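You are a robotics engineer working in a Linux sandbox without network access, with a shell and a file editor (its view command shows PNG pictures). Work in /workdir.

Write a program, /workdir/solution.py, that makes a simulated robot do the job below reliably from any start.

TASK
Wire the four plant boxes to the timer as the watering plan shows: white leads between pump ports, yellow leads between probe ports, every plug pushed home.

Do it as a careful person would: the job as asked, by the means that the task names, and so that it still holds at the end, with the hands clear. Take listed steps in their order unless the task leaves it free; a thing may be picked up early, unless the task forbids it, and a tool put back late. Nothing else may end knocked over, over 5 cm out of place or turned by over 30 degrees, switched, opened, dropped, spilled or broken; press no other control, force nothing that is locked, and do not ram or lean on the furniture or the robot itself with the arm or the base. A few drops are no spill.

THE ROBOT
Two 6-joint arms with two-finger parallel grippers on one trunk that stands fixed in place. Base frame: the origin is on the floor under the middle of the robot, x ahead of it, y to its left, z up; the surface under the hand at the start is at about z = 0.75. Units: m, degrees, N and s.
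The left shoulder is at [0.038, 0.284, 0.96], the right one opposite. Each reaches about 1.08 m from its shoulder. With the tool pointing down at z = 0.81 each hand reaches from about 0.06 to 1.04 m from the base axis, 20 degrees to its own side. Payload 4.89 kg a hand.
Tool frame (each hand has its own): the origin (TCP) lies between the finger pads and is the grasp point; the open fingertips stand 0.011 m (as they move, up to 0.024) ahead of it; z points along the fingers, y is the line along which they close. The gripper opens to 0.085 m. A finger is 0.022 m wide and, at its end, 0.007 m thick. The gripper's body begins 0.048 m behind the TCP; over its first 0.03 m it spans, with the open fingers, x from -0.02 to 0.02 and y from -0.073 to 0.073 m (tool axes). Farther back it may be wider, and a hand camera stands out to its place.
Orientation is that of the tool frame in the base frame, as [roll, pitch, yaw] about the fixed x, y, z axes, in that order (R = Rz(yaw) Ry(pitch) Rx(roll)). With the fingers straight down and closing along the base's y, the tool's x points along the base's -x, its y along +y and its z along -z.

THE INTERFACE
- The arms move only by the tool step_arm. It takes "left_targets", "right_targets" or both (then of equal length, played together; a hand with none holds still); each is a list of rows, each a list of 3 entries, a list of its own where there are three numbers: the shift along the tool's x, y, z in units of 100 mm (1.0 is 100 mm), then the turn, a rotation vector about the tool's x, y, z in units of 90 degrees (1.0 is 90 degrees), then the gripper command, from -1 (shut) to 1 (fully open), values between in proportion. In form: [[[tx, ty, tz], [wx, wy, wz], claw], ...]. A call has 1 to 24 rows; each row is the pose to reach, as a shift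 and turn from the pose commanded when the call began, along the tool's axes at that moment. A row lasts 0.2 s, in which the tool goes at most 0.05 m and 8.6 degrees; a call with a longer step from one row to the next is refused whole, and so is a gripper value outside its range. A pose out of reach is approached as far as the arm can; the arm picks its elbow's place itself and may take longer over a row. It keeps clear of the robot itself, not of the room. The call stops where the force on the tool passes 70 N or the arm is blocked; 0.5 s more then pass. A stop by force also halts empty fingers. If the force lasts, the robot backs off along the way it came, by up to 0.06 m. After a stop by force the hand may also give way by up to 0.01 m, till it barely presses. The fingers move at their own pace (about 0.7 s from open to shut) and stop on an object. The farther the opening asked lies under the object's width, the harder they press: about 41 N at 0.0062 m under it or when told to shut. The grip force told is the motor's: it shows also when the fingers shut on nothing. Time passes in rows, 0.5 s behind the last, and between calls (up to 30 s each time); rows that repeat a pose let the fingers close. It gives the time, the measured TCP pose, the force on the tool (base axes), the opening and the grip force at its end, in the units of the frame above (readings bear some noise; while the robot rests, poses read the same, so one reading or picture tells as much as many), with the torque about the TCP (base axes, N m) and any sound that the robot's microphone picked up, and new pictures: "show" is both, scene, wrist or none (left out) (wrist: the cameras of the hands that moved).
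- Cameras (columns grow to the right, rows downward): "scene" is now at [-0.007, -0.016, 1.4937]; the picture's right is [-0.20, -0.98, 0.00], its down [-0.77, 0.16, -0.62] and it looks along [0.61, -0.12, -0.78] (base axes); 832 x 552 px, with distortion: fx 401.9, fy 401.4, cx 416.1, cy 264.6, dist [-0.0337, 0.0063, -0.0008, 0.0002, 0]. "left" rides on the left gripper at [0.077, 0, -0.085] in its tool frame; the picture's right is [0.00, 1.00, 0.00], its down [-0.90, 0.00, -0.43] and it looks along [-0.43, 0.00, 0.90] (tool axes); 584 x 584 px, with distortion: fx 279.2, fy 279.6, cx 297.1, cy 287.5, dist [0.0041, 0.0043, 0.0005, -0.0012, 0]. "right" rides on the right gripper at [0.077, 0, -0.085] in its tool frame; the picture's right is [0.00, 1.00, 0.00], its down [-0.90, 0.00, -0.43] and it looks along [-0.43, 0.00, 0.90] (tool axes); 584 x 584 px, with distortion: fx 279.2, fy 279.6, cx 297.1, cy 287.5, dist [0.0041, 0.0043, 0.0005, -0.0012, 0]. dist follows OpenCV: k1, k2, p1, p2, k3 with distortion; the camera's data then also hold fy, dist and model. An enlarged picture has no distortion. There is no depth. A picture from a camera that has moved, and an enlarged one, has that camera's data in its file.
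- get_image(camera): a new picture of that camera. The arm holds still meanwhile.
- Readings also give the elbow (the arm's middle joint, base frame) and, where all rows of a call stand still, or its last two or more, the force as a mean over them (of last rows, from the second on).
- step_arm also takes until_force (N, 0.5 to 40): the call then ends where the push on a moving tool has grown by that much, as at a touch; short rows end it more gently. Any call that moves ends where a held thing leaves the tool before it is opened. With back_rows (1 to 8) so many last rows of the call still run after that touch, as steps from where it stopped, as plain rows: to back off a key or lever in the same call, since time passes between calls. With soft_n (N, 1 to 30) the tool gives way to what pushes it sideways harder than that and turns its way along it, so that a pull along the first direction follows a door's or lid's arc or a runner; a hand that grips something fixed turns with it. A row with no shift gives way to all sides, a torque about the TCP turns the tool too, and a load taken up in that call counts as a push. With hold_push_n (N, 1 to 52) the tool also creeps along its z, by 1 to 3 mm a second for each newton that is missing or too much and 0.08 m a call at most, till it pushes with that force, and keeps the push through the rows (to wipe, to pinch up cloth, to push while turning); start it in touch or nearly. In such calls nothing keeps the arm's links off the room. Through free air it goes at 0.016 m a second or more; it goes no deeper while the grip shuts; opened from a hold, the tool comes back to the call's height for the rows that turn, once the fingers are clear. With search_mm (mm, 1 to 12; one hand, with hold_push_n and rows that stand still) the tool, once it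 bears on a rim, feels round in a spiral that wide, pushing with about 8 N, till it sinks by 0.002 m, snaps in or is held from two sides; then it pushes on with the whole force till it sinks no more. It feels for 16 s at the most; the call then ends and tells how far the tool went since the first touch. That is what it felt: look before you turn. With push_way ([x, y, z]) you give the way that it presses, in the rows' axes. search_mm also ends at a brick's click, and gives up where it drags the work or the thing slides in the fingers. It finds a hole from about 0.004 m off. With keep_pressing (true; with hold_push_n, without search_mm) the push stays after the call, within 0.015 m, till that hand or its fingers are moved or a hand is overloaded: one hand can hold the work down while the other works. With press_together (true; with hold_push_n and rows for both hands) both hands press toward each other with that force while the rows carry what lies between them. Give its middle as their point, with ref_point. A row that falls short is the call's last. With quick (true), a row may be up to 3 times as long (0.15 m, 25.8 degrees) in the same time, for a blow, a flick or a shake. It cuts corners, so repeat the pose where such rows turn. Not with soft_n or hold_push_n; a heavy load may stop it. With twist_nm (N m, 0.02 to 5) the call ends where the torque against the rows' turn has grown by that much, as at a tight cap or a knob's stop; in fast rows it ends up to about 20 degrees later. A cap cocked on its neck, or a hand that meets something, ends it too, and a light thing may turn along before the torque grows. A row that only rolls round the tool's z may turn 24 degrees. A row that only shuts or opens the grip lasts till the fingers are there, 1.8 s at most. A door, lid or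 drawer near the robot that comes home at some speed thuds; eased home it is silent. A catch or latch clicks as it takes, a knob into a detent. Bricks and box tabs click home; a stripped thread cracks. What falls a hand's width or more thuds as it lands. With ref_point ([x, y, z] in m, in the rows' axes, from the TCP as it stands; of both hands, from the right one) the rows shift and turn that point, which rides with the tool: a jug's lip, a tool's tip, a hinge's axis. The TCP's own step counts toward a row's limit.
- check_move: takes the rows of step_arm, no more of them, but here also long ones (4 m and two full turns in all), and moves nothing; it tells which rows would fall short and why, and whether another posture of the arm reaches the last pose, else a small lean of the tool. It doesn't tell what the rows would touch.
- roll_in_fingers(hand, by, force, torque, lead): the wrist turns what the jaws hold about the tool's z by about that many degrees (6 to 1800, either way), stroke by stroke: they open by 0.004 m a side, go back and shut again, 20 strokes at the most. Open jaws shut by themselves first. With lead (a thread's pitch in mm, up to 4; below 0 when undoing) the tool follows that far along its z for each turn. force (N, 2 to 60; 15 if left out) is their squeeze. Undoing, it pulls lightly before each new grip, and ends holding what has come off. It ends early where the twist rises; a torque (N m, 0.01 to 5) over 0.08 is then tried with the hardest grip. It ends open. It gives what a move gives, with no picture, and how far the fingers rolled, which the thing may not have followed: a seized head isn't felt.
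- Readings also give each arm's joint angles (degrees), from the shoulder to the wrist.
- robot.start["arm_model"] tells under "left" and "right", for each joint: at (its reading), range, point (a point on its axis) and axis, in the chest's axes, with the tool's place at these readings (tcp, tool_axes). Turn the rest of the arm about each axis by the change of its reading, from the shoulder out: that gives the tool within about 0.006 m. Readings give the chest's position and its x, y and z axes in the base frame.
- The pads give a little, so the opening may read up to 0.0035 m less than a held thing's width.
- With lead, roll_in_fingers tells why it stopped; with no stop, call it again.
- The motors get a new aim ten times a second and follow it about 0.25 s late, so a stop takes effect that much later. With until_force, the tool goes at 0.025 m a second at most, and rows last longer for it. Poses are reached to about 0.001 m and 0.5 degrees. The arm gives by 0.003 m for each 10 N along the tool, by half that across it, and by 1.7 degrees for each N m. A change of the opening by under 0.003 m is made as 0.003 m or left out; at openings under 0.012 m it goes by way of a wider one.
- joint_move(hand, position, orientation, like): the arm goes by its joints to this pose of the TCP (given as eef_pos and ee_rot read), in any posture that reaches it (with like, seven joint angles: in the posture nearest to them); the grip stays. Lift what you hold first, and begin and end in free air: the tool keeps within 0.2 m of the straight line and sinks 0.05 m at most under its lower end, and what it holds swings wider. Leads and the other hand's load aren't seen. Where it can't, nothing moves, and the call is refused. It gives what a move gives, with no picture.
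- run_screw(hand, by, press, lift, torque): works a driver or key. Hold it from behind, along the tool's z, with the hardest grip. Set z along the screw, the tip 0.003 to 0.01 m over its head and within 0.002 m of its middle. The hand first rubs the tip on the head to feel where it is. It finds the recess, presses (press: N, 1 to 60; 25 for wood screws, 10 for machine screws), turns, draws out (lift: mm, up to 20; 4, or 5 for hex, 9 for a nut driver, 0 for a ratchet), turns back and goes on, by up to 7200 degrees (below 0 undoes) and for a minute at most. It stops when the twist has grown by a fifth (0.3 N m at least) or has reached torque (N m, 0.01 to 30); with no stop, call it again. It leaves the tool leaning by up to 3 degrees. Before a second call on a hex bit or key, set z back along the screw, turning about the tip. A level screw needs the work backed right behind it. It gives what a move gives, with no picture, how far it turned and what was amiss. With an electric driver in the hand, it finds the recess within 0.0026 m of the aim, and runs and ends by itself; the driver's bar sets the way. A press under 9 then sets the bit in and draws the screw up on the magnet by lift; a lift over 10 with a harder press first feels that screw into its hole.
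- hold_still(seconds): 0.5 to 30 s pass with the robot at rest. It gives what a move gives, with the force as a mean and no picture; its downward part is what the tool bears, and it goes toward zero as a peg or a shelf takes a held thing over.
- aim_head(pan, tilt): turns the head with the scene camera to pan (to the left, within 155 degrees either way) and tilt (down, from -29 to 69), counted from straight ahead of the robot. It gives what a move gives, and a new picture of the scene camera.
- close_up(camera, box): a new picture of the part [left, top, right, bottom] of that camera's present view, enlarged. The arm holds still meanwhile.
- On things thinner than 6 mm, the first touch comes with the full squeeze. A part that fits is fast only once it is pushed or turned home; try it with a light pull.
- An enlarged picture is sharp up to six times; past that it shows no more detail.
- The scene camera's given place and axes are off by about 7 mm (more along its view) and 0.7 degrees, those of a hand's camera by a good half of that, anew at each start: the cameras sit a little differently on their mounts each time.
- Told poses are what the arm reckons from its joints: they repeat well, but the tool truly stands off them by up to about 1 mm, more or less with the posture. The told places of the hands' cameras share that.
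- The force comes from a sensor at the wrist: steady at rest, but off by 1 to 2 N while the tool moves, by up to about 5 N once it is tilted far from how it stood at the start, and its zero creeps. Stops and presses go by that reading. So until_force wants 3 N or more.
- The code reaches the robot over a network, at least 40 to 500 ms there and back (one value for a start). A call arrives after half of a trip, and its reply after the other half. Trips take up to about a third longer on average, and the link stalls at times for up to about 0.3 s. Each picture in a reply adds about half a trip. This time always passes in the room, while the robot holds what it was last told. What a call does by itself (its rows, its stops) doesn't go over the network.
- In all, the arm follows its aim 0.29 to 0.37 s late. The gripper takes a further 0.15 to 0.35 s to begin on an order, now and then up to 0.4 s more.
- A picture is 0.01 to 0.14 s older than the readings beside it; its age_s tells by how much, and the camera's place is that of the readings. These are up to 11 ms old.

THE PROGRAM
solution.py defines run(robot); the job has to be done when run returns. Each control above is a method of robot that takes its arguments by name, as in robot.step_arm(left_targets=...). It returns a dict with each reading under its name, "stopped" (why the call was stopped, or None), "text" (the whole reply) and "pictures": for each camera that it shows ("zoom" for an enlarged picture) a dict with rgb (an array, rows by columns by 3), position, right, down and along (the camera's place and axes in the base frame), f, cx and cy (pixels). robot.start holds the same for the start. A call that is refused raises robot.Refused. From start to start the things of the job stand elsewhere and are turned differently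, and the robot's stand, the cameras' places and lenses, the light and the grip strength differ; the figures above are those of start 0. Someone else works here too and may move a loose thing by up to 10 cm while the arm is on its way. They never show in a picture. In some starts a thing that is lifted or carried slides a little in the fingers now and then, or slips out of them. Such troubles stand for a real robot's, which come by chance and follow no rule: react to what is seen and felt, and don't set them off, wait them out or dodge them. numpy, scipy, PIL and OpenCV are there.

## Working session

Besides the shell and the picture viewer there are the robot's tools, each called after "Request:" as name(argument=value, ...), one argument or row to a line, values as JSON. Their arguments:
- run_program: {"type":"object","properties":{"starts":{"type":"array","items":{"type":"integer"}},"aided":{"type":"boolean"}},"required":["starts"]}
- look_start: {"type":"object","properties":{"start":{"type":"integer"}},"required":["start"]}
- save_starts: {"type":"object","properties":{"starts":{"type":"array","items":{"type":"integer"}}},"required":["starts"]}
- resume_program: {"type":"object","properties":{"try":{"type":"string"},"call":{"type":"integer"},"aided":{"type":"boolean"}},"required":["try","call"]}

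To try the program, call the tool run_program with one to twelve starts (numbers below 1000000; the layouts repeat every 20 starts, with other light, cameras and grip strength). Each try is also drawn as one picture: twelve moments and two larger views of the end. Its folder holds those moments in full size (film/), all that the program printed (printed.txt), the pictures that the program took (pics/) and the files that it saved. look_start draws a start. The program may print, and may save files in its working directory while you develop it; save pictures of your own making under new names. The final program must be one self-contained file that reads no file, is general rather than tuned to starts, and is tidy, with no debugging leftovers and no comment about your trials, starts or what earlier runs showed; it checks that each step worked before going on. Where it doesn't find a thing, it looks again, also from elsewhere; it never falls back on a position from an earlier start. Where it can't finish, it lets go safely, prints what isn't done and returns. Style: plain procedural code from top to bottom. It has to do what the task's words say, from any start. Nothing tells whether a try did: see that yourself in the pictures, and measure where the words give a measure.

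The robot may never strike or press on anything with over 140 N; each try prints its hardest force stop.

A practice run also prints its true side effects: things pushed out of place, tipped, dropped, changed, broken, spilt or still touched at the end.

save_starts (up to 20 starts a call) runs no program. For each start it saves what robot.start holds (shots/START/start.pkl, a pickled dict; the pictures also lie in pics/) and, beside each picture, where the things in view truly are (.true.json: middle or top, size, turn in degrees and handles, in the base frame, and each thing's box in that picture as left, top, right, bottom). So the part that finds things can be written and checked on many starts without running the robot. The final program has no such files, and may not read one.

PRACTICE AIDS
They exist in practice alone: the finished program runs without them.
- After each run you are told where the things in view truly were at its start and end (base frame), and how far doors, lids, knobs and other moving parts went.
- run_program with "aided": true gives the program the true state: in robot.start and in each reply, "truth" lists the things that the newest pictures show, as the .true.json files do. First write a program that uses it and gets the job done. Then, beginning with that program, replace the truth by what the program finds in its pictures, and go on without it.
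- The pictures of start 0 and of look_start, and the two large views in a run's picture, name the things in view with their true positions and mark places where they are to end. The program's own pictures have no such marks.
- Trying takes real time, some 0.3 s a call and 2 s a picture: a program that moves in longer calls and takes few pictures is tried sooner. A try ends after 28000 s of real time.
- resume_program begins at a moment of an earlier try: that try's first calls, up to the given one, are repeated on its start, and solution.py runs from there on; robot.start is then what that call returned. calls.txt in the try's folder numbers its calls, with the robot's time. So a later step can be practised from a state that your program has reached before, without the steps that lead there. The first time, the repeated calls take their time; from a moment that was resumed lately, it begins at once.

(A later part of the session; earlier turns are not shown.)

```bash
cd /workdir && cat src/40_leads.py; cat summ.py seg.sh pv.py; ./build.sh dev.py
```

```text
# ---------------------------------------------------------------- seeing the leads
# A plug is (x, y, z, yaw, tilt): the middle of its body and the way its pin points.

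def lead_likeness(rgb, cell):
    """How much each cell of a top view looks like white lead, yellow lead or a tray's rim."""
    hue, saturation, _ = cv2.split(cv2.cvtColor(cv2.GaussianBlur(rgb.astype(np.float32), (0, 0), 0.8),
                                                cv2.COLOR_RGB2HSV))
    red, green, blue = cv2.split(rgb.astype(np.float32))
    window = np.ones((int(0.03 / cell) | 1,) * 2, np.uint8)
    ground = cv2.morphologyEx(np.where(rgb.any(axis=2), green, 255), cv2.MORPH_OPEN, window)
    white = np.maximum(green - ground, 0) * np.clip((0.38 - saturation) / 0.12, 0, 1)
    lemon = (green - (red + blue) / 2) * (hue < 70)
    yellow_hue = np.median(hue[lemon >= np.percentile(lemon, 99)])
    if not 40 < yellow_hue < 58:
        yellow_hue = 48
    yellow_hue = min(yellow_hue, 50)
    is_yellow = np.clip((hue - yellow_hue + 9) / 4, 0, 1) * (hue < 70)
    yellow = np.maximum(green - blue, 0) * is_yellow * np.clip((saturation - 0.15) / 0.15, 0, 1)
    maps = {"rim": ((hue > 20) & (hue < yellow_hue - 8) & (saturation > 0.38) & (red > 70)).astype(np.float32)}
    for kind, strength in (("pump", white), ("probe", yellow)):
        strong = strength[strength >= 0.6 * np.percentile(strength, 99.7)]
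        maps[kind] = np.minimum(strength / max(np.median(strong), 55.0), 1.1).astype(np.float32)
    return maps


def top_view(pictures, centre, yaw, length, width, cell):
    """Pictures taken from one place, redrawn as one that looks straight down on a level patch."""
    position, down, right = pictures[0]["position"], -heading(yaw), -heading(yaw + 90)
    rows, columns = np.arange(-length / 2, length / 2, cell), np.arange(-width / 2, width / 2, cell)
    grid = plane_grid(centre, down, rows, right, columns)
    view = {"position": position, "right": right, "down": down, "along": -UP, "grid": grid, "cell": cell,
            "f": (position[2] - centre[2]) / cell,
            "cx": (position - grid[0, 0]) @ right / cell, "cy": (position - grid[0, 0]) @ down / cell}
    inset = np.zeros(grid.shape[:2], np.float32)
    for picture in pictures:
        rgb = resample(picture, grid)
        depth = cv2.distanceTransform(rgb.any(axis=2).astype(np.uint8), cv2.DIST_L2, 3)
        for name, likeness in lead_likeness(rgb, cell).items():
            view[name] = np.where(depth > inset, likeness, view.get(name, np.float32(0)))
        inset = np.maximum(inset, depth)
    view["seen"] = inset > 0
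    return view


def unveiled(view, kind):
    """The view with leads of that kind filled in where a cord of the other kind lies across them."""
    def disc(width):
        return cv2.getStructuringElement(cv2.MORPH_ELLIPSE, (int(width / view["cell"]) | 1,) * 2)

    veil = cv2.dilate(view[KINDS[1 - KINDS.index(kind)]], disc(0.003)) > 0.5
    bridged = cv2.morphologyEx(view[kind], cv2.MORPH_CLOSE, disc(0.013))
    return dict(view, **{kind: np.where(veil, bridged, view[kind])})


def likeness_at(view, name, points):
    pixels = project(view, points)
    return ndimage.map_coordinates(view[name], [pixels[..., 1], pixels[..., 0]], order=1)


def plug_axis(plugs):
    yaw, tilt = np.radians(plugs[..., 3]), np.radians(plugs[..., 4])
    return np.stack([np.cos(yaw) * np.cos(tilt), np.sin(yaw) * np.cos(tilt), np.sin(tilt)], axis=-1)


def on_plugs(view, kind, plugs, marks):
    """Likeness at marks on each plug, given along it, across it and round its rim as the view sees it."""
    axis, sight = plug_axis(plugs), plugs[:, :3] - view["position"]
    across = np.cross(axis, sight)
    across /= np.linalg.norm(across, axis=1, keepdims=True)
    bulge = np.cross(axis, across) * np.where((axis * sight).sum(axis=1) < 0, -1.0, 1.0)[:, None]
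    return likeness_at(view, kind, plugs[:, None, :3] + marks @ np.stack([axis, across, bulge], axis=1))


def plug_outline():
    """Marks on a plug's outline (sides, neck, front, shoulders) and the way outward at each."""
    marks = []
    for side in (-1, 1):
        marks += [(along, 6 * side, 0, 0, side, 0) for along in (-10, -6, -2, 2, 6, 10)]
        marks += [(along, (5.7 + 0.12 * along) * side, 0, 0, side, 0) for along in (-18, -20, -22)]
        for end, offsets in ((1, (3.4, 3.9, 4.4, 4.9)), (-1, (4.8, 5.1, 5.4))):
            for offset in offsets:
                rise = np.sqrt(36 - offset ** 2) * end
                marks.append((12.3 * end, offset * side, rise, end, offset * side / 12, rise / 12))
    marks = np.array(marks, float)
    return marks[:, :3] / 1000, marks[:, 3:]


def outline_match(view, kind, plugs, margin):
    """Mean contrast across the outline of each plug."""
    marks, outward = plug_outline()
    inside = on_plugs(view, kind, plugs, marks - margin * outward)
    outside = on_plugs(view, kind, plugs, marks + margin * outward)
    return np.clip(inside - outside, -0.2, 1.0).mean(axis=1)


def fill_match(view, kind, plugs):
    """How well the least lead-like parts of each plug's body, neck and cord end are covered."""
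    marks = [(along, across, 0) for along in (-10, -3, 3, 10) for across in (-3.7, 0, 3.7)]
    marks += [(along, across, 0) for along in (-15, -19) for across in (-1.8, 1.8)]
    marks += [(along, 0, 0) for along in (-22, -25, -28, -31)]
    return np.sort(on_plugs(view, kind, plugs, np.array(marks) / 1000), axis=1)[:, :4].mean(axis=1)


def fit_plug(views, kind, plug, steps, margins):
    """The plug moved by multiples of the steps till its outline fits the views best, and that fit."""
    moves = (np.indices((3,) * len(steps)).reshape(len(steps), -1).T - 1) @ np.array(steps)
    for margin in margins:
        for scale in (margin / 0.001, margin / 0.003):
            for _ in range(8):
                tries = plug + scale * moves
                match = np.mean([outline_match(view, kind, tries, margin) for view in views], axis=0)
                if match.max() <= match[len(moves) // 2]:
                    break
                plug = tries[match.argmax()]
    return plug, match.max()


def plug_in_space(views, kind, plug):
    """A plug's place, yaw and tilt from views taken on either side of it."""
    views = [dict(view, **{kind: cv2.GaussianBlur(np.minimum(view[kind] / 0.7, 1), (0, 0), 0.0005 / view["cell"])})
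             for view in views]
    sight = plug[:3] - views[0]["position"]
    guesses = plug + np.outer(np.arange(-0.008, 0.04, 0.001), np.r_[sight / sight[2], 0, 0])
    plug = guesses[sum(outline_match(view, kind, guesses, 0.0015) for view in views).argmax()]
    for margins in ([0.0015, 0.0007], [0.0007, 0.0002]):
        seen = np.array([fit_plug([view], kind, plug, LEVEL_STEPS, margins)[0] for view in views])
        sights = seen[:, :3] - [view["position"] for view in views]
        sights /= np.linalg.norm(sights, axis=1, keepdims=True)
        flatten = np.eye(3) - sights[:, :, None] * sights[:, None, :]
        middle = np.linalg.solve(flatten.sum(axis=0), np.einsum("kij,kj->i", flatten, seen[:, :3]))
        axis = np.linalg.svd(np.cross(sights, plug_axis(seen)))[2][-1]
        axis *= np.sign(axis @ plug_axis(plug))
        plug = np.r_[middle, np.degrees([np.arctan2(axis[1], axis[0]), np.arcsin(axis[2])])]
    return plug, min(outline_match(view, kind, plug[None], 0.0015)[0] for view in views)


def clutter_beside(views, point, yaw, shift, own_width):
    """The area (mm2) of cord and rim that open fingers, shifted that far to the left of point, would meet."""
    across = np.arange(-0.018, 0.0181, 0.001) + shift
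    grid = plane_grid(point, heading(yaw), np.arange(-0.012, 0.0121, 0.001),
                      heading(yaw + 90), across[abs(across) > own_width / 2 + 0.002])
    return np.mean([(np.max([likeness_at(view, name, grid) for name in KINDS + ("rim",)], axis=0) > 0.55).sum()
                    for view in views])


def plug_gap(a, b):
    """The least distance between the centre lines of two plugs' bodies, seen from above."""
    along = np.linspace(-0.016, 0.012, 8)[:, None]
    offsets = (a[:3] + along * plug_axis(a))[:, None] - (b[:3] + along * plug_axis(b))
    return np.linalg.norm(offsets[..., :2], axis=2).min()


def best_apart(found):
    """The (plug, quality) items, best first, without those that overlap a better one."""
    kept = []
    for plug, quality in sorted(found, key=lambda item: -item[1]):
        if all(plug_gap(plug, other) > 0.008 for other, _ in kept):
            kept.append((plug, quality))
    return kept


def find_plugs(view, kind):
    """The plugs that lie in a top view as (plug, quality), best first."""
    thickness = cv2.distanceTransform((view[kind] > 0.4).astype(np.uint8), cv2.DIST_L2, 5) * view["cell"]
    stride = int(round(0.002 / view["cell"]))
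    centres = view["grid"][::stride, ::stride][thickness[::stride, ::stride] > 0.004]
    yaws = np.arange(-180.0, 180.0, 6.0)
    plugs = np.c_[np.repeat(centres, len(yaws), axis=0), np.tile(yaws, len(centres)),
                  np.zeros(len(centres) * len(yaws))]
    for mark in ((-0.02, 0, 0), (0.009, 0.003, 0), (0.009, -0.003, 0), (-0.027, 0, 0)):
        plugs = plugs[on_plugs(view, kind, plugs, np.array([mark]))[:, 0] > 0.3]
    quality = outline_match(view, kind, plugs, 0.002) * np.minimum(fill_match(view, kind, plugs) / 0.6, 1)
    found = []
    while len(found) < 16 and quality.max(initial=0) > 0.25:
        rough = plugs[quality.argmax()]
        quality[(np.linalg.norm(plugs[:, :2] - rough[:2], axis=1) < 0.012)
                & (abs(wrap(plugs[:, 3] - rough[3])) < 45)] = 0
        plug, match = fit_plug([view], kind, rough, LEVEL_STEPS, [0.0015])
        found.append((plug, match * min(fill_match(view, kind, plug[None])[0] / 0.6, 1)))
    return best_apart([(plug, quality) for plug, quality in found if quality > 0.25])


def follow_cord(view, kind, plug, others, length):
    """Trace a plug's cord. Gives its likeliest course, and for each other plug the cost of ending there."""
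    step, bends = 0.005, np.radians([-30, -20, -12, -5, 0, 5, 12, 20, 30])
    paths = (plug[:3] + PLUG_TAIL * plug_axis(plug))[None, None]
    angles, costs = np.radians([plug[3] + 180.0]), np.zeros(1)
    endings = np.full(len(others), np.inf)
    for count in range(1, int(length / step) + 1):
        parents = np.repeat(np.arange(len(angles)), len(bends))
        bend = np.tile(bends, len(angles))
        angles = angles[parents] + bend
        ahead = np.c_[np.cos(angles), np.sin(angles), 0 * angles]
        points = paths[parents, -1] + step * ahead
        points[:, 2] = np.maximum(points[:, 2] - 0.0015, view["grid"][0, 0, 2] - 0.004)
        beside = np.cross(ahead, UP)[:, None] * np.array([-0.0032, -0.001, 0.001, 0.0032])[:, None]
        cover = np.minimum(likeness_at(view, kind, points[:, None] + beside), 0.8)
        costs = (costs[parents] + 4 * (0.8 - cover[:, 1:3].mean(axis=1)) ** 2
                 + 0.25 * cover[:, ::3].mean(axis=1) + 1.5 * bend ** 2)
        misfit = ((count * step - CORD_LENGTH) / 0.02) ** 2
        for k, other in enumerate(others if misfit < 12 else []):
            miss = np.linalg.norm((points - other[:3] - PLUG_TAIL * plug_axis(other))[:, :2], axis=1)
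            arrives = (miss < 0.005) & (ahead @ plug_axis(other) > 0.85)
            endings[k] = min(endings[k], costs[arrives].min(initial=np.inf) + misfit)
        order = np.argsort(costs)
        places = np.c_[points[order, :2] / 0.002, angles[order] / 0.25].round() @ [1e7, 1e3, 1]
        keep = order[np.sort(np.unique(places, return_index=True)[1])[:150]]
        paths = np.concatenate([paths[parents[keep]], points[keep, None]], axis=1)
        angles, costs = angles[keep], costs[keep]
    return paths[0], endings


def cheapest_pairing(costs, left):
    """The split of the indices in left into pairs that has the least cost, and that cost."""
    if len(left) < 2:
        return [], 0.0
    options = []
    for mate in left[1:]:
        pairs, cost = cheapest_pairing(costs, [k for k in left[1:] if k != mate])
        options.append(([(left[0], mate)] + pairs, cost + costs[left[0], mate]))
    return min(options, key=lambda option: option[1])

import sys,re,glob
for R in sys.argv[1:]:
    L=open(R+'/printed.txt').read().split('\n'); print('==',R)
    cur=None; out=[]
    for l in L:
        m=re.match(r'(\d+) c(\d+) >plug_in \((\w+), .*port:([-\w.]+).*, (\d), ([-\d.]+)\)',l)
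        if m: cur=f"c{m[2]} {m[3][:2]} {float(m[6])*1000:.0f}{'a' if m[4]=='None' else 'b'}:"; continue
        m=re.match(r'(\d+) c(\d+)  (\w+) (.*?) ?-> (.*)',l)
        if 'HEARD' in l and 'HEARD snap' not in l: cur=(cur or '')+' !'+l.split('HEARD ')[1][:12]
        if l.startswith('      mv') and 'until_force' not in l and 'search_mm' not in l and re.search(r'[a-z]{3} [a-z]{3}',l[40:].replace('HEARD snap','')): cur=(cur or '')+' STOP('+l.split(']')[-1][12:70]+')'
        if not m:
            if re.match('Not|All|Stopped|LIMIT|Trace|rack now',l): out.append('\n'+l[:150])
            continue
        n,r=m[3],m[5]
        if n=='locate_plug': cur+=' '+m[4][0].upper()+(' NOLOC' if r=='None' else '')
        elif n=='take_plug': cur+=' NOTAKE' if r=='None' else ' %.1f'%(float(r[1:-1].split()[2])*1000)
        elif n=='carry_to_port' and r!='True': cur+=' LOST'
        elif n=='slip_in_fingers':
            if abs(float(r))>0.0021: cur+=' slip(%.1f)'%(float(r)*1000)
        elif n=='hold_rack': cur=(cur or '')+(' hold' if r=='True' else ' NOHOLD')
        elif n=='push_home' and r!='True': cur+=' NOPUSH'
        elif n=='lay_down': cur+=' lay'
        elif n=='draw_out': cur+=' DRAW'
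        elif n=='shift_rack': cur=(cur or '')+' SHIFT'
        elif n=='plug_in': out.append(cur+(' ok' if r=='True' else ' X')); cur=None
        elif n=='inspect_ports': out.append('\ninspect '+' '.join('None' if 'None' in v else '%.1f'%(float(v.split(':')[1])*1000) for v in r[1:-1].split(',') if v))
        elif n=='lay_out_afresh': out.append(f'c{m[2]} AFRESH'+(cur or '')+r[:4]); cur=None
        elif n=='press_again': out.append('AGAIN '+m[4]+r)
    print(' | '.join(out))
#!/bin/bash
# seg.sh run from to
awk -v a=$2 -v b=$3 '{ if (match($2,/^c[0-9]+$/)) c=substr($2,2)+0; if (c>=a && c<=b) print }' runs/$1/printed.txt | cut -c1-${4:-170}
# pv.py cols size run:cfrom-cto ... : zoom pictures of these calls
import sys,glob,cv2
from mont import mont
ims=[]
for a in sys.argv[3:]:
    r,c=a.split(':'); c=[int(x) for x in c.split('-')]; R='runs/'+r
    Z=sorted(glob.glob(R+'/pics/*zoom.png'),key=lambda f:int(f.split('/')[-1].split('_')[0]))
    C=[int(l.split()[0]) for l in open(R+'/calls.txt') if 'close_up' in l]
    for z,k in zip(Z,C):
        if c[0]<=k<=c[-1]:
            im=cv2.imread(z); cv2.putText(im,f'{r[4:]} c{k}',(5,40),0,1.3,(0,255,0),2); ims.append(im)
    if len(Z)!=len(C): print('pics',len(Z),'calls',len(C))
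mont(ims,'v/a.png',int(sys.argv[1]),int(sys.argv[2]))
```

Request:
run_program(
  starts=[21,22,23,25,26,27,28,29,30,31,33,34],
)

```text
start 21: the program ran to its end; ended at 565 s after 310 calls; force stops 0; side effects: none; picture: runs/010_start21/film.png
truly, at the start (base frame, m): white pump lead middle [0.549, 0.3, 0.758]; white pump plug middle [0.53, 0.184, 0.761], turned 180.0 degrees; white pump plug middle [0.568, 0.184, 0.761], turned 180.0 degrees; white pump lead middle [0.601, 0.265, 0.758]; white pump plug middle [0.582, 0.381, 0.761], turned 0.0 degrees; white pump plug middle [0.62, 0.381, 0.761], turned 0.0 degrees; white pump lead middle [0.653, 0.3, 0.758]; white pump plug middle [0.634, 0.184, 0.761], turned 180.0 degrees; white pump plug middle [0.672, 0.183, 0.761], turned 180.0 degrees; white pump lead middle [0.705, 0.264, 0.758]; white pump plug middle [0.686, 0.381, 0.761], turned 0.0 degrees; white pump plug middle [0.724, 0.381, 0.761], turned 0.0 degrees; yellow probe lead middle [0.544, -0.287, 0.758]; yellow probe plug middle [0.525, -0.169, 0.761], turned 0.0 degrees; yellow probe plug middle [0.563, -0.169, 0.761], turned 0.0 degrees; yellow probe lead middle [0.596, -0.252, 0.758]
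truly, at the end (base frame, m): white pump lead middle [0.698, -0.09, 0.773]; white pump plug middle [0.756, -0.217, 0.786], turned -90.0 degrees; white pump plug middle [0.759, 0.055, 0.786], turned -89.0 degrees; white pump lead middle [0.662, 0.176, 0.782]; white pump plug middle [0.759, 0.085, 0.786], turned -91.0 degrees; white pump plug middle [0.76, 0.269, 0.786], turned -89.0 degrees; white pump lead middle [0.704, -0.016, 0.769]; white pump plug middle [0.758, -0.141, 0.786], turned -91.0 degrees; white pump plug middle [0.759, 0.115, 0.786], turned -89.0 degrees; white pump lead middle [0.668, 0.124, 0.77]; white pump plug middle [0.759, 0.025, 0.786], turned -91.0 degrees; white pump plug middle [0.759, 0.194, 0.786], turned -89.0 degrees; yellow probe lead middle [0.703, 0.107, 0.77]; yellow probe plug middle [0.762, 0.237, 0.786], turned -90.0 degrees; yellow probe plug middle [0.761, -0.035, 0.786], turned -91.0 degrees; yellow probe lead middle [0.662, -0.155, 0.782]

start 22: the program ran to its end; ended at 575 s after 332 calls; force stops 0; side effects: none; picture: runs/010_start22/film.png
truly, at the start (base frame, m): white pump lead middle [0.45, 0.202, 0.758]; white pump plug middle [0.432, 0.086, 0.761], turned -179.0 degrees; white pump plug middle [0.47, 0.086, 0.761], turned -179.0 degrees; white pump lead middle [0.502, 0.168, 0.758]; white pump plug middle [0.482, 0.284, 0.761], turned 1.0 degrees; white pump plug middle [0.52, 0.284, 0.761], turned 1.0 degrees; white pump lead middle [0.554, 0.203, 0.758]; white pump plug middle [0.536, 0.087, 0.761], turned -179.0 degrees; white pump plug middle [0.574, 0.088, 0.761], turned -179.0 degrees; white pump lead middle [0.606, 0.169, 0.758]; white pump plug middle [0.586, 0.285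, 0.761], turned 1.0 degrees; white pump plug middle [0.624, 0.286, 0.761], turned 1.0 degrees; yellow probe lead middle [0.441, -0.396, 0.758]; yellow probe plug middle [0.418, -0.278, 0.761], turned 1.0 degrees; yellow probe plug middle [0.457, -0.277, 0.761], turned 1.0 degrees; yellow probe lead middle [0.491, -0.36, 0.758]
truly, at the end (base frame, m): white pump lead middle [0.597, -0.189, 0.773]; white pump plug middle [0.658, -0.317, 0.786], turned -91.0 degrees; white pump plug middle [0.658, -0.046, 0.786], turned -88.0 degrees; white pump lead middle [0.565, 0.077, 0.776]; white pump plug middle [0.658, -0.015, 0.786], turned -91.0 degrees; white pump plug middle [0.659, 0.169, 0.786], turned -89.0 degrees; white pump lead middle [0.603, -0.118, 0.769]; white pump plug middle [0.658, -0.242, 0.786], turned -91.0 degrees; white pump plug middle [0.658, 0.014, 0.786], turned -89.0 degrees; white pump lead middle [0.566, 0.006, 0.771]; white pump plug middle [0.658, -0.075, 0.786], turned 89.0 degrees; white pump plug middle [0.659, 0.094, 0.786], turned -90.0 degrees; yellow probe lead middle [0.608, 0.02, 0.77]; yellow probe plug middle [0.661, 0.137, 0.786], turned -90.0 degrees; yellow probe plug middle [0.661, -0.135, 0.786], turned -91.0 degrees; yellow probe lead middle [0.56, -0.256, 0.782]

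start 23: the program ran to its end; ended at 713 s after 352 calls; force stops 0; side effects: none; picture: runs/010_start23/film.png
truly, at the start (base frame, m): white pump lead middle [0.494, 0.207, 0.758]; white pump plug middle [0.475, 0.091, 0.761], turned 180.0 degrees; white pump plug middle [0.513, 0.091, 0.761], turned 180.0 degrees; white pump lead middle [0.546, 0.172, 0.758]; white pump plug middle [0.527, 0.289, 0.761], turned 0.0 degrees; white pump plug middle [0.565, 0.288, 0.761], turned 0.0 degrees; white pump lead middle [0.598, 0.207, 0.758]; white pump plug middle [0.579, 0.091, 0.761], turned 180.0 degrees; white pump plug middle [0.617, 0.091, 0.761], turned 180.0 degrees; white pump lead middle [0.65, 0.172, 0.758]; white pump plug middle [0.631, 0.288, 0.761], turned 0.0 degrees; white pump plug middle [0.669, 0.288, 0.761], turned 0.0 degrees; yellow probe lead middle [0.494, -0.388, 0.758]; yellow probe plug middle [0.475, -0.269, 0.761], turned 0.0 degrees; yellow probe plug middle [0.513, -0.269, 0.761], turned 0.0 degrees; yellow probe lead middle [0.546, -0.353, 0.758]
truly, at the end (base frame, m): white pump lead middle [0.646, -0.189, 0.775]; white pump plug middle [0.707, -0.317, 0.786], turned -90.0 degrees; white pump plug middle [0.707, -0.046, 0.786], turned -89.0 degrees; white pump lead middle [0.614, 0.076, 0.776]; white pump plug middle [0.707, -0.015, 0.786], turned -91.0 degrees; white pump plug middle [0.707, 0.168, 0.786], turned -89.0 degrees; white pump lead middle [0.65, -0.117, 0.769]; white pump plug middle [0.707, -0.242, 0.786], turned -90.0 degrees; white pump plug middle [0.706, 0.014, 0.785], turned -88.0 degrees; white pump lead middle [0.614, 0.005, 0.769]; white pump plug middle [0.707, -0.075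, 0.786], turned 89.0 degrees; white pump plug middle [0.707, 0.094, 0.786], turned -90.0 degrees; yellow probe lead middle [0.654, 0.019, 0.769]; yellow probe plug middle [0.709, 0.137, 0.786], turned -90.0 degrees; yellow probe plug middle [0.709, -0.135, 0.786], turned -91.0 degrees; yellow probe lead middle [0.611, -0.253, 0.781]

start 25: the program ran to its end; ended at 595 s after 338 calls; force stops 0; side effects: none; picture: runs/010_start25/film.png
truly, at the start (base frame, m): white pump lead middle [0.441, 0.37, 0.758]; white pump plug middle [0.411, 0.256, 0.761], turned 175.0 degrees; white pump plug middle [0.449, 0.253, 0.761], turned 175.0 degrees; white pump lead middle [0.489, 0.331, 0.758]; white pump plug middle [0.48, 0.448, 0.761], turned -5.0 degrees; white pump plug middle [0.518, 0.445, 0.761], turned -5.0 degrees; white pump lead middle [0.544, 0.361, 0.758]; white pump plug middle [0.515, 0.247, 0.761], turned 175.0 degrees; white pump plug middle [0.553, 0.244, 0.761], turned 175.0 degrees; white pump lead middle [0.593, 0.322, 0.758]; white pump plug middle [0.584, 0.439, 0.761], turned -5.0 degrees; white pump plug middle [0.622, 0.436, 0.761], turned -5.0 degrees; yellow probe lead middle [0.442, -0.244, 0.758]; yellow probe plug middle [0.418, -0.126, 0.761], turned 2.0 degrees; yellow probe plug middle [0.456, -0.125, 0.761], turned 2.0 degrees; yellow probe lead middle [0.492, -0.207, 0.758]
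truly, at the end (base frame, m): white pump lead middle [0.598, -0.036, 0.772]; white pump plug middle [0.658, -0.167, 0.786], turned -91.0 degrees; white pump plug middle [0.658, 0.104, 0.786], turned -88.0 degrees; white pump lead middle [0.566, 0.227, 0.776]; white pump plug middle [0.658, 0.135, 0.786], turned -91.0 degrees; white pump plug middle [0.659, 0.318, 0.786], turned -89.0 degrees; white pump lead middle [0.604, 0.032, 0.77]; white pump plug middle [0.658, -0.092, 0.786], turned -90.0 degrees; white pump plug middle [0.658, 0.165, 0.786], turned -89.0 degrees; white pump lead middle [0.566, 0.154, 0.77]; white pump plug middle [0.658, 0.075, 0.786], turned 89.0 degrees; white pump plug middle [0.659, 0.244, 0.786], turned -89.0 degrees; yellow probe lead middle [0.6, 0.169, 0.77]; yellow probe plug middle [0.661, 0.287, 0.786], turned -90.0 degrees; yellow probe plug middle [0.66, 0.015, 0.786], turned -91.0 degrees; yellow probe lead middle [0.561, -0.105, 0.781]

start 26: the program ran to its end; ended at 743 s after 399 calls; force stops 0; side effects: none; picture: runs/010_start26/film.png
truly, at the start (base frame, m): white pump lead middle [0.444, 0.307, 0.758]; white pump plug middle [0.425, 0.191, 0.761], turned 180.0 degrees; white pump plug middle [0.463, 0.191, 0.761], turned 180.0 degrees; white pump lead middle [0.496, 0.272, 0.758]; white pump plug middle [0.477, 0.389, 0.761], turned 0.0 degrees; white pump plug middle [0.515, 0.389, 0.761], turned 0.0 degrees; white pump lead middle [0.548, 0.307, 0.758]; white pump plug middle [0.529, 0.191, 0.761], turned 180.0 degrees; white pump plug middle [0.567, 0.191, 0.761], turned 180.0 degrees; white pump lead middle [0.6, 0.272, 0.758]; white pump plug middle [0.581, 0.388, 0.761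], turned 0.0 degrees; white pump plug middle [0.619, 0.388, 0.761], turned 0.0 degrees; yellow probe lead middle [0.444, -0.288, 0.758]; yellow probe plug middle [0.425, -0.169, 0.761], turned 0.0 degrees; yellow probe plug middle [0.463, -0.169, 0.761], turned 0.0 degrees; yellow probe lead middle [0.496, -0.253, 0.758]
truly, at the end (base frame, m): white pump lead middle [0.605, -0.1, 0.773]; white pump plug middle [0.657, -0.217, 0.786], turned -91.0 degrees; white pump plug middle [0.657, 0.054, 0.786], turned -89.0 degrees; white pump lead middle [0.564, 0.177, 0.774]; white pump plug middle [0.657, 0.085, 0.786], turned -91.0 degrees; white pump plug middle [0.657, 0.269, 0.786], turned -89.0 degrees; white pump lead middle [0.617, -0.027, 0.779]; white pump plug middle [0.657, -0.142, 0.786], turned -90.0 degrees; white pump plug middle [0.657, 0.114, 0.786], turned -87.0 degrees; white pump lead middle [0.565, 0.104, 0.769]; white pump plug middle [0.657, 0.025, 0.786], turned 90.0 degrees; white pump plug middle [0.657, 0.194, 0.786], turned -90.0 degrees; yellow probe lead middle [0.603, 0.118, 0.77]; yellow probe plug middle [0.659, 0.237, 0.786], turned -90.0 degrees; yellow probe plug middle [0.659, -0.035, 0.786], turned -91.0 degrees; yellow probe lead middle [0.564, -0.156, 0.776]

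start 27: the program ran to its end; ended at 594 s after 346 calls; force stops 0; side effects: none; picture: runs/010_start27/film.png
truly, at the start (base frame, m): white pump lead middle [0.547, 0.311, 0.758]; white pump plug middle [0.521, 0.197, 0.761], turned 176.0 degrees; white pump plug middle [0.558, 0.194, 0.761], turned 176.0 degrees; white pump lead middle [0.597, 0.273, 0.758]; white pump plug middle [0.585, 0.39, 0.761], turned -4.0 degrees; white pump plug middle [0.623, 0.388, 0.761], turned -4.0 degrees; white pump lead middle [0.651, 0.305, 0.758]; white pump plug middle [0.624, 0.19, 0.761], turned 176.0 degrees; white pump plug middle [0.662, 0.188, 0.761], turned 176.0 degrees; white pump lead middle [0.7, 0.267, 0.758]; white pump plug middle [0.689, 0.384, 0.761], turned -4.0 degrees; white pump plug middle [0.727, 0.381, 0.761], turned -4.0 degrees; yellow probe lead middle [0.55, -0.279, 0.758]; yellow probe plug middle [0.534, -0.161, 0.761], turned -2.0 degrees; yellow probe plug middle [0.572, -0.162, 0.761], turned -2.0 degrees; yellow probe lead middle [0.602, -0.246, 0.758]
truly, at the end (base frame, m): white pump lead middle [0.703, -0.093, 0.779]; white pump plug middle [0.758, -0.217, 0.786], turned -90.0 degrees; white pump plug middle [0.758, 0.055, 0.785], turned -89.0 degrees; white pump lead middle [0.666, 0.176, 0.776]; white pump plug middle [0.759, 0.085, 0.786], turned -91.0 degrees; white pump plug middle [0.758, 0.268, 0.786], turned -88.0 degrees; white pump lead middle [0.667, -0.017, 0.769]; white pump plug middle [0.758, -0.142, 0.786], turned -90.0 degrees; white pump plug middle [0.758, 0.114, 0.786], turned -89.0 degrees; white pump lead middle [0.694, 0.138, 0.779]; white pump plug middle [0.758, 0.025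, 0.786], turned -90.0 degrees; white pump plug middle [0.759, 0.194, 0.786], turned -91.0 degrees; yellow probe lead middle [0.677, 0.093, 0.77]; yellow probe plug middle [0.761, 0.237, 0.786], turned -90.0 degrees; yellow probe plug middle [0.761, -0.035, 0.786], turned -91.0 degrees; yellow probe lead middle [0.66, -0.154, 0.783]

start 28: the program ran to its end; ended at 570 s after 346 calls; force stops 0; side effects: none; picture: runs/010_start28/film.png
truly, at the start (base frame, m): white pump lead middle [0.445, 0.219, 0.758]; white pump plug middle [0.421, 0.104, 0.761], turned 178.0 degrees; white pump plug middle [0.459, 0.102, 0.761], turned 178.0 degrees; white pump lead middle [0.496, 0.182, 0.758]; white pump plug middle [0.481, 0.299, 0.761], turned -2.0 degrees; white pump plug middle [0.519, 0.297, 0.761], turned -2.0 degrees; white pump lead middle [0.549, 0.215, 0.758]; white pump plug middle [0.525, 0.099, 0.761], turned 178.0 degrees; white pump plug middle [0.563, 0.098, 0.761], turned 178.0 degrees; white pump lead middle [0.6, 0.177, 0.758]; white pump plug middle [0.585, 0.294, 0.761], turned -2.0 degrees; white pump plug middle [0.623, 0.293, 0.761], turned -2.0 degrees; yellow probe lead middle [0.447, -0.395, 0.758]; yellow probe plug middle [0.424, -0.277, 0.761], turned 2.0 degrees; yellow probe plug middle [0.462, -0.276, 0.761], turned 2.0 degrees; yellow probe lead middle [0.497, -0.359, 0.758]
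truly, at the end (base frame, m): white pump lead middle [0.604, -0.2, 0.771]; white pump plug middle [0.657, -0.317, 0.786], turned -90.0 degrees; white pump plug middle [0.658, -0.045, 0.786], turned -89.0 degrees; white pump lead middle [0.563, 0.075, 0.78]; white pump plug middle [0.658, -0.015, 0.786], turned -90.0 degrees; white pump plug middle [0.658, 0.169, 0.786], turned -89.0 degrees; white pump lead middle [0.601, -0.118, 0.77]; white pump plug middle [0.657, -0.242, 0.786], turned -91.0 degrees; white pump plug middle [0.658, 0.014, 0.786], turned -88.0 degrees; white pump lead middle [0.562, 0.021, 0.775]; white pump plug middle [0.658, -0.075, 0.786], turned -91.0 degrees; white pump plug middle [0.658, 0.094, 0.786], turned -90.0 degrees; yellow probe lead middle [0.597, 0.006, 0.771]; yellow probe plug middle [0.661, 0.137, 0.786], turned -90.0 degrees; yellow probe plug middle [0.66, -0.135, 0.786], turned -91.0 degrees; yellow probe lead middle [0.564, -0.256, 0.777]

start 29: the program ran to its end; ended at 748 s after 389 calls; force stops 0; side effects: none; picture: runs/010_start29/film.png
truly, at the start (base frame, m): white pump lead middle [0.544, 0.207, 0.758]; white pump plug middle [0.525, 0.091, 0.761], turned -180.0 degrees; white pump plug middle [0.563, 0.091, 0.761], turned 180.0 degrees; white pump lead middle [0.596, 0.172, 0.758]; white pump plug middle [0.577, 0.289, 0.761], turned 0.0 degrees; white pump plug middle [0.615, 0.289, 0.761], turned 0.0 degrees; white pump lead middle [0.648, 0.207, 0.758]; white pump plug middle [0.629, 0.091, 0.761], turned -180.0 degrees; white pump plug middle [0.667, 0.091, 0.761], turned 180.0 degrees; white pump lead middle [0.7, 0.172, 0.758]; white pump plug middle [0.681, 0.289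, 0.761], turned 0.0 degrees; white pump plug middle [0.719, 0.289, 0.761], turned 0.0 degrees; yellow probe lead middle [0.544, -0.387, 0.758]; yellow probe plug middle [0.525, -0.269, 0.761], turned 0.0 degrees; yellow probe plug middle [0.563, -0.269, 0.761], turned 0.0 degrees; yellow probe lead middle [0.596, -0.352, 0.758]
truly, at the end (base frame, m): white pump lead middle [0.7, -0.186, 0.771]; white pump plug middle [0.758, -0.317, 0.786], turned -91.0 degrees; white pump plug middle [0.759, -0.045, 0.786], turned -89.0 degrees; white pump lead middle [0.666, 0.077, 0.776]; white pump plug middle [0.759, -0.015, 0.786], turned -90.0 degrees; white pump plug middle [0.759, 0.169, 0.786], turned -89.0 degrees; white pump lead middle [0.704, -0.116, 0.768]; white pump plug middle [0.758, -0.242, 0.786], turned -91.0 degrees; white pump plug middle [0.759, 0.015, 0.786], turned -89.0 degrees; white pump lead middle [0.665, 0.006, 0.769]; white pump plug middle [0.758, -0.075, 0.786], turned 89.0 degrees; white pump plug middle [0.759, 0.094, 0.786], turned -90.0 degrees; yellow probe lead middle [0.702, 0.018, 0.767]; yellow probe plug middle [0.761, 0.137, 0.786], turned -90.0 degrees; yellow probe plug middle [0.76, -0.135, 0.786], turned -91.0 degrees; yellow probe lead middle [0.683, -0.25, 0.783]

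start 30: the program ran to its end; ended at 610 s after 374 calls; force stops 0; side effects: none; picture: runs/010_start30/film.png
truly, at the start (base frame, m): white pump lead middle [0.444, 0.307, 0.758]; white pump plug middle [0.425, 0.191, 0.761], turned 180.0 degrees; white pump plug middle [0.463, 0.191, 0.761], turned 180.0 degrees; white pump lead middle [0.496, 0.272, 0.758]; white pump plug middle [0.477, 0.389, 0.761], turned 0.0 degrees; white pump plug middle [0.515, 0.389, 0.761], turned 0.0 degrees; white pump lead middle [0.548, 0.307, 0.758]; white pump plug middle [0.529, 0.191, 0.761], turned 180.0 degrees; white pump plug middle [0.567, 0.191, 0.761], turned 180.0 degrees; white pump lead middle [0.6, 0.272, 0.758]; white pump plug middle [0.581, 0.388, 0.761], turned 0.0 degrees; white pump plug middle [0.619, 0.388, 0.761], turned 0.0 degrees; yellow probe lead middle [0.441, -0.291, 0.758]; yellow probe plug middle [0.421, -0.173, 0.761], turned 0.0 degrees; yellow probe plug middle [0.459, -0.173, 0.761], turned 0.0 degrees; yellow probe lead middle [0.492, -0.256, 0.758]
truly, at the end (base frame, m): white pump lead middle [0.575, -0.074, 0.769]; white pump plug middle [0.657, -0.216, 0.786], turned -92.0 degrees; white pump plug middle [0.659, 0.055, 0.786], turned -90.0 degrees; white pump lead middle [0.567, 0.177, 0.776]; white pump plug middle [0.659, 0.086, 0.786], turned -92.0 degrees; white pump plug middle [0.66, 0.269, 0.786], turned -89.0 degrees; white pump lead middle [0.605, -0.016, 0.768]; white pump plug middle [0.658, -0.141, 0.786], turned -92.0 degrees; white pump plug middle [0.659, 0.115, 0.786], turned -90.0 degrees; white pump lead middle [0.566, 0.105, 0.769]; white pump plug middle [0.659, 0.025, 0.786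], turned 89.0 degrees; white pump plug middle [0.66, 0.194, 0.786], turned -89.0 degrees; yellow probe lead middle [0.605, 0.121, 0.769]; yellow probe plug middle [0.662, 0.237, 0.786], turned -90.0 degrees; yellow probe plug middle [0.661, -0.035, 0.786], turned -91.0 degrees; yellow probe lead middle [0.565, -0.155, 0.777]

start 31: the program ran to its end; ended at 1504 s after 762 calls; force stops 23, the hardest at 137 N; side effects: wt tray pump tipped; wt tray pump on the floor; wt pump lead a on the floor; wt pump lead b on the floor; wt pump lead a on the floor; wt station was pushed out of place; picture: runs/010_start31/film.png
truly, at the start (base frame, m): white pump lead middle [0.542, 0.354, 0.758]; white pump plug middle [0.517, 0.239, 0.761], turned 177.0 degrees; white pump plug middle [0.555, 0.237, 0.761], turned 177.0 degrees; white pump lead middle [0.592, 0.316, 0.758]; white pump plug middle [0.578, 0.433, 0.761], turned -3.0 degrees; white pump plug middle [0.616, 0.432, 0.761], turned -3.0 degrees; white pump lead middle [0.646, 0.349, 0.758]; white pump plug middle [0.621, 0.234, 0.761], turned 177.0 degrees; white pump plug middle [0.659, 0.232, 0.761], turned 177.0 degrees; white pump lead middle [0.696, 0.312, 0.758]; white pump plug middle [0.682, 0.429, 0.761], turned -3.0 degrees; white pump plug middle [0.72, 0.427, 0.761], turned -3.0 degrees; yellow probe lead middle [0.544, -0.237, 0.758]; yellow probe plug middle [0.525, -0.119, 0.761], turned 0.0 degrees; yellow probe plug middle [0.563, -0.119, 0.761], turned 0.0 degrees; yellow probe lead middle [0.596, -0.202, 0.758]
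truly, at the end (base frame, m): white pump lead middle [0.333, 0.492, 0.005]; white pump plug middle [0.312, 0.387, 0.006], turned -23.0 degrees; white pump plug middle [0.326, 0.373, 0.006], turned -2.0 degrees; white pump lead middle [0.267, 0.373, 0.007]; white pump plug middle [0.237, 0.493, 0.006], turned -151.0 degrees; white pump plug middle [0.157, 0.435, 0.006], turned -131.0 degrees; white pump lead middle [0.429, -0.117, 0.622]; white pump plug middle [0.447, -0.108, 0.441], turned -119.0 degrees; white pump plug middle [0.481, -0.09, 0.762], turned -60.0 degrees; white pump lead middle [0.227, 0.304, 0.004]; white pump plug middle [0.151, 0.397, 0.006], turned -119.0 degrees; white pump plug middle [0.103, 0.329, 0.006], turned -114.0 degrees; yellow probe lead middle [0.441, -0.113, 0.795]; yellow probe plug middle [0.382, 0.021, 0.795], turned -49.0 degrees; yellow probe plug middle [0.602, -0.138, 0.796], turned -30.0 degrees; yellow probe lead middle [0.527, -0.287, 0.758]

start 33: the program ran to its end; ended at 561 s after 342 calls; force stops 0; side effects: none; picture: runs/010_start33/film.png
truly, at the start (base frame, m): white pump lead middle [0.539, 0.26, 0.758]; white pump plug middle [0.515, 0.145, 0.761], turned 178.0 degrees; white pump plug middle [0.553, 0.144, 0.761], turned 178.0 degrees; white pump lead middle [0.589, 0.223, 0.758]; white pump plug middle [0.575, 0.34, 0.761], turned -2.0 degrees; white pump plug middle [0.613, 0.339, 0.761], turned -2.0 degrees; white pump lead middle [0.643, 0.256, 0.758]; white pump plug middle [0.619, 0.141, 0.761], turned 178.0 degrees; white pump plug middle [0.657, 0.139, 0.761], turned 178.0 degrees; white pump lead middle [0.693, 0.219, 0.758]; white pump plug middle [0.679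, 0.336, 0.761], turned -2.0 degrees; white pump plug middle [0.717, 0.335, 0.761], turned -2.0 degrees; yellow probe lead middle [0.546, -0.343, 0.758]; yellow probe plug middle [0.52, -0.226, 0.761], turned 3.0 degrees; yellow probe plug middle [0.558, -0.224, 0.761], turned 3.0 degrees; yellow probe lead middle [0.596, -0.305, 0.758]
truly, at the end (base frame, m): white pump lead middle [0.701, -0.15, 0.773]; white pump plug middle [0.757, -0.267, 0.786], turned -90.0 degrees; white pump plug middle [0.757, 0.004, 0.786], turned -88.0 degrees; white pump lead middle [0.664, 0.126, 0.776]; white pump plug middle [0.757, 0.035, 0.786], turned -90.0 degrees; white pump plug middle [0.757, 0.218, 0.786], turned -89.0 degrees; white pump lead middle [0.702, -0.068, 0.771]; white pump plug middle [0.757, -0.192, 0.786], turned -90.0 degrees; white pump plug middle [0.757, 0.064, 0.786], turned -89.0 degrees; white pump lead middle [0.664, 0.055, 0.769]; white pump plug middle [0.757, -0.025, 0.786], turned 89.0 degrees; white pump plug middle [0.757, 0.143, 0.786], turned -89.0 degrees; yellow probe lead middle [0.7, 0.069, 0.771]; yellow probe plug middle [0.76, 0.187, 0.786], turned -90.0 degrees; yellow probe plug middle [0.759, -0.085, 0.786], turned -91.0 degrees; yellow probe lead middle [0.664, -0.206, 0.776]

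start 34: the program ran to its end; ended at 1503 s after 896 calls; force stops 4, the hardest at 302 N; side effects: wt tray pump on the floor; wt pump lead b on the floor; wt pump lead a on the floor; wt pump lead a on the floor; wt pump lead b on the floor; wt station was pushed out of place; picture: runs/010_start34/film.png
truly, at the start (base frame, m): white pump lead middle [0.498, 0.201, 0.758]; white pump plug middle [0.479, 0.084, 0.761], turned -180.0 degrees; white pump plug middle [0.517, 0.085, 0.761], turned -180.0 degrees; white pump lead middle [0.549, 0.166, 0.758]; white pump plug middle [0.53, 0.282, 0.761], turned 0.0 degrees; white pump plug middle [0.568, 0.282, 0.761], turned 0.0 degrees; white pump lead middle [0.602, 0.201, 0.758]; white pump plug middle [0.583, 0.085, 0.761], turned -180.0 degrees; white pump plug middle [0.621, 0.085, 0.761], turned -180.0 degrees; white pump lead middle [0.653, 0.166, 0.758]; white pump plug middle [0.634, 0.282, 0.761], turned 0.0 degrees; white pump plug middle [0.672, 0.282, 0.761], turned 0.0 degrees; yellow probe lead middle [0.487, -0.397, 0.758]; yellow probe plug middle [0.461, -0.28, 0.761], turned 3.0 degrees; yellow probe plug middle [0.499, -0.278, 0.761], turned 3.0 degrees; yellow probe lead middle [0.536, -0.359, 0.758]
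truly, at the end (base frame, m): white pump lead middle [0.303, 0.341, 0.007]; white pump plug middle [0.27, 0.254, 0.006], turned -51.0 degrees; white pump plug middle [0.269, 0.221, 0.008], turned -16.0 degrees; white pump lead middle [0.27, 0.232, 0.003]; white pump plug middle [0.316, 0.369, 0.006], turned 176.0 degrees; white pump plug middle [0.157, 0.304, 0.01], turned -146.0 degrees; white pump lead middle [0.501, -0.481, 0.781]; white pump plug middle [0.5, -0.538, 0.763], turned 166.0 degrees; white pump plug middle [0.396, -0.43, 0.783], turned -1.0 degrees; white pump lead middle [0.124, 0.269, 0.021]; white pump plug middle [-0.005, 0.331, 0.007], turned -103.0 degrees; white pump plug middle [0.078, 0.181, 0.025], turned -39.0 degrees; yellow probe lead middle [0.466, -0.671, 0.758]; yellow probe plug middle [0.371, -0.6, 0.761], turned 42.0 degrees; yellow probe plug middle [0.39, -0.579, 0.761], turned 48.0 degrees; yellow probe lead middle [0.54, -0.256, 0.78]
```

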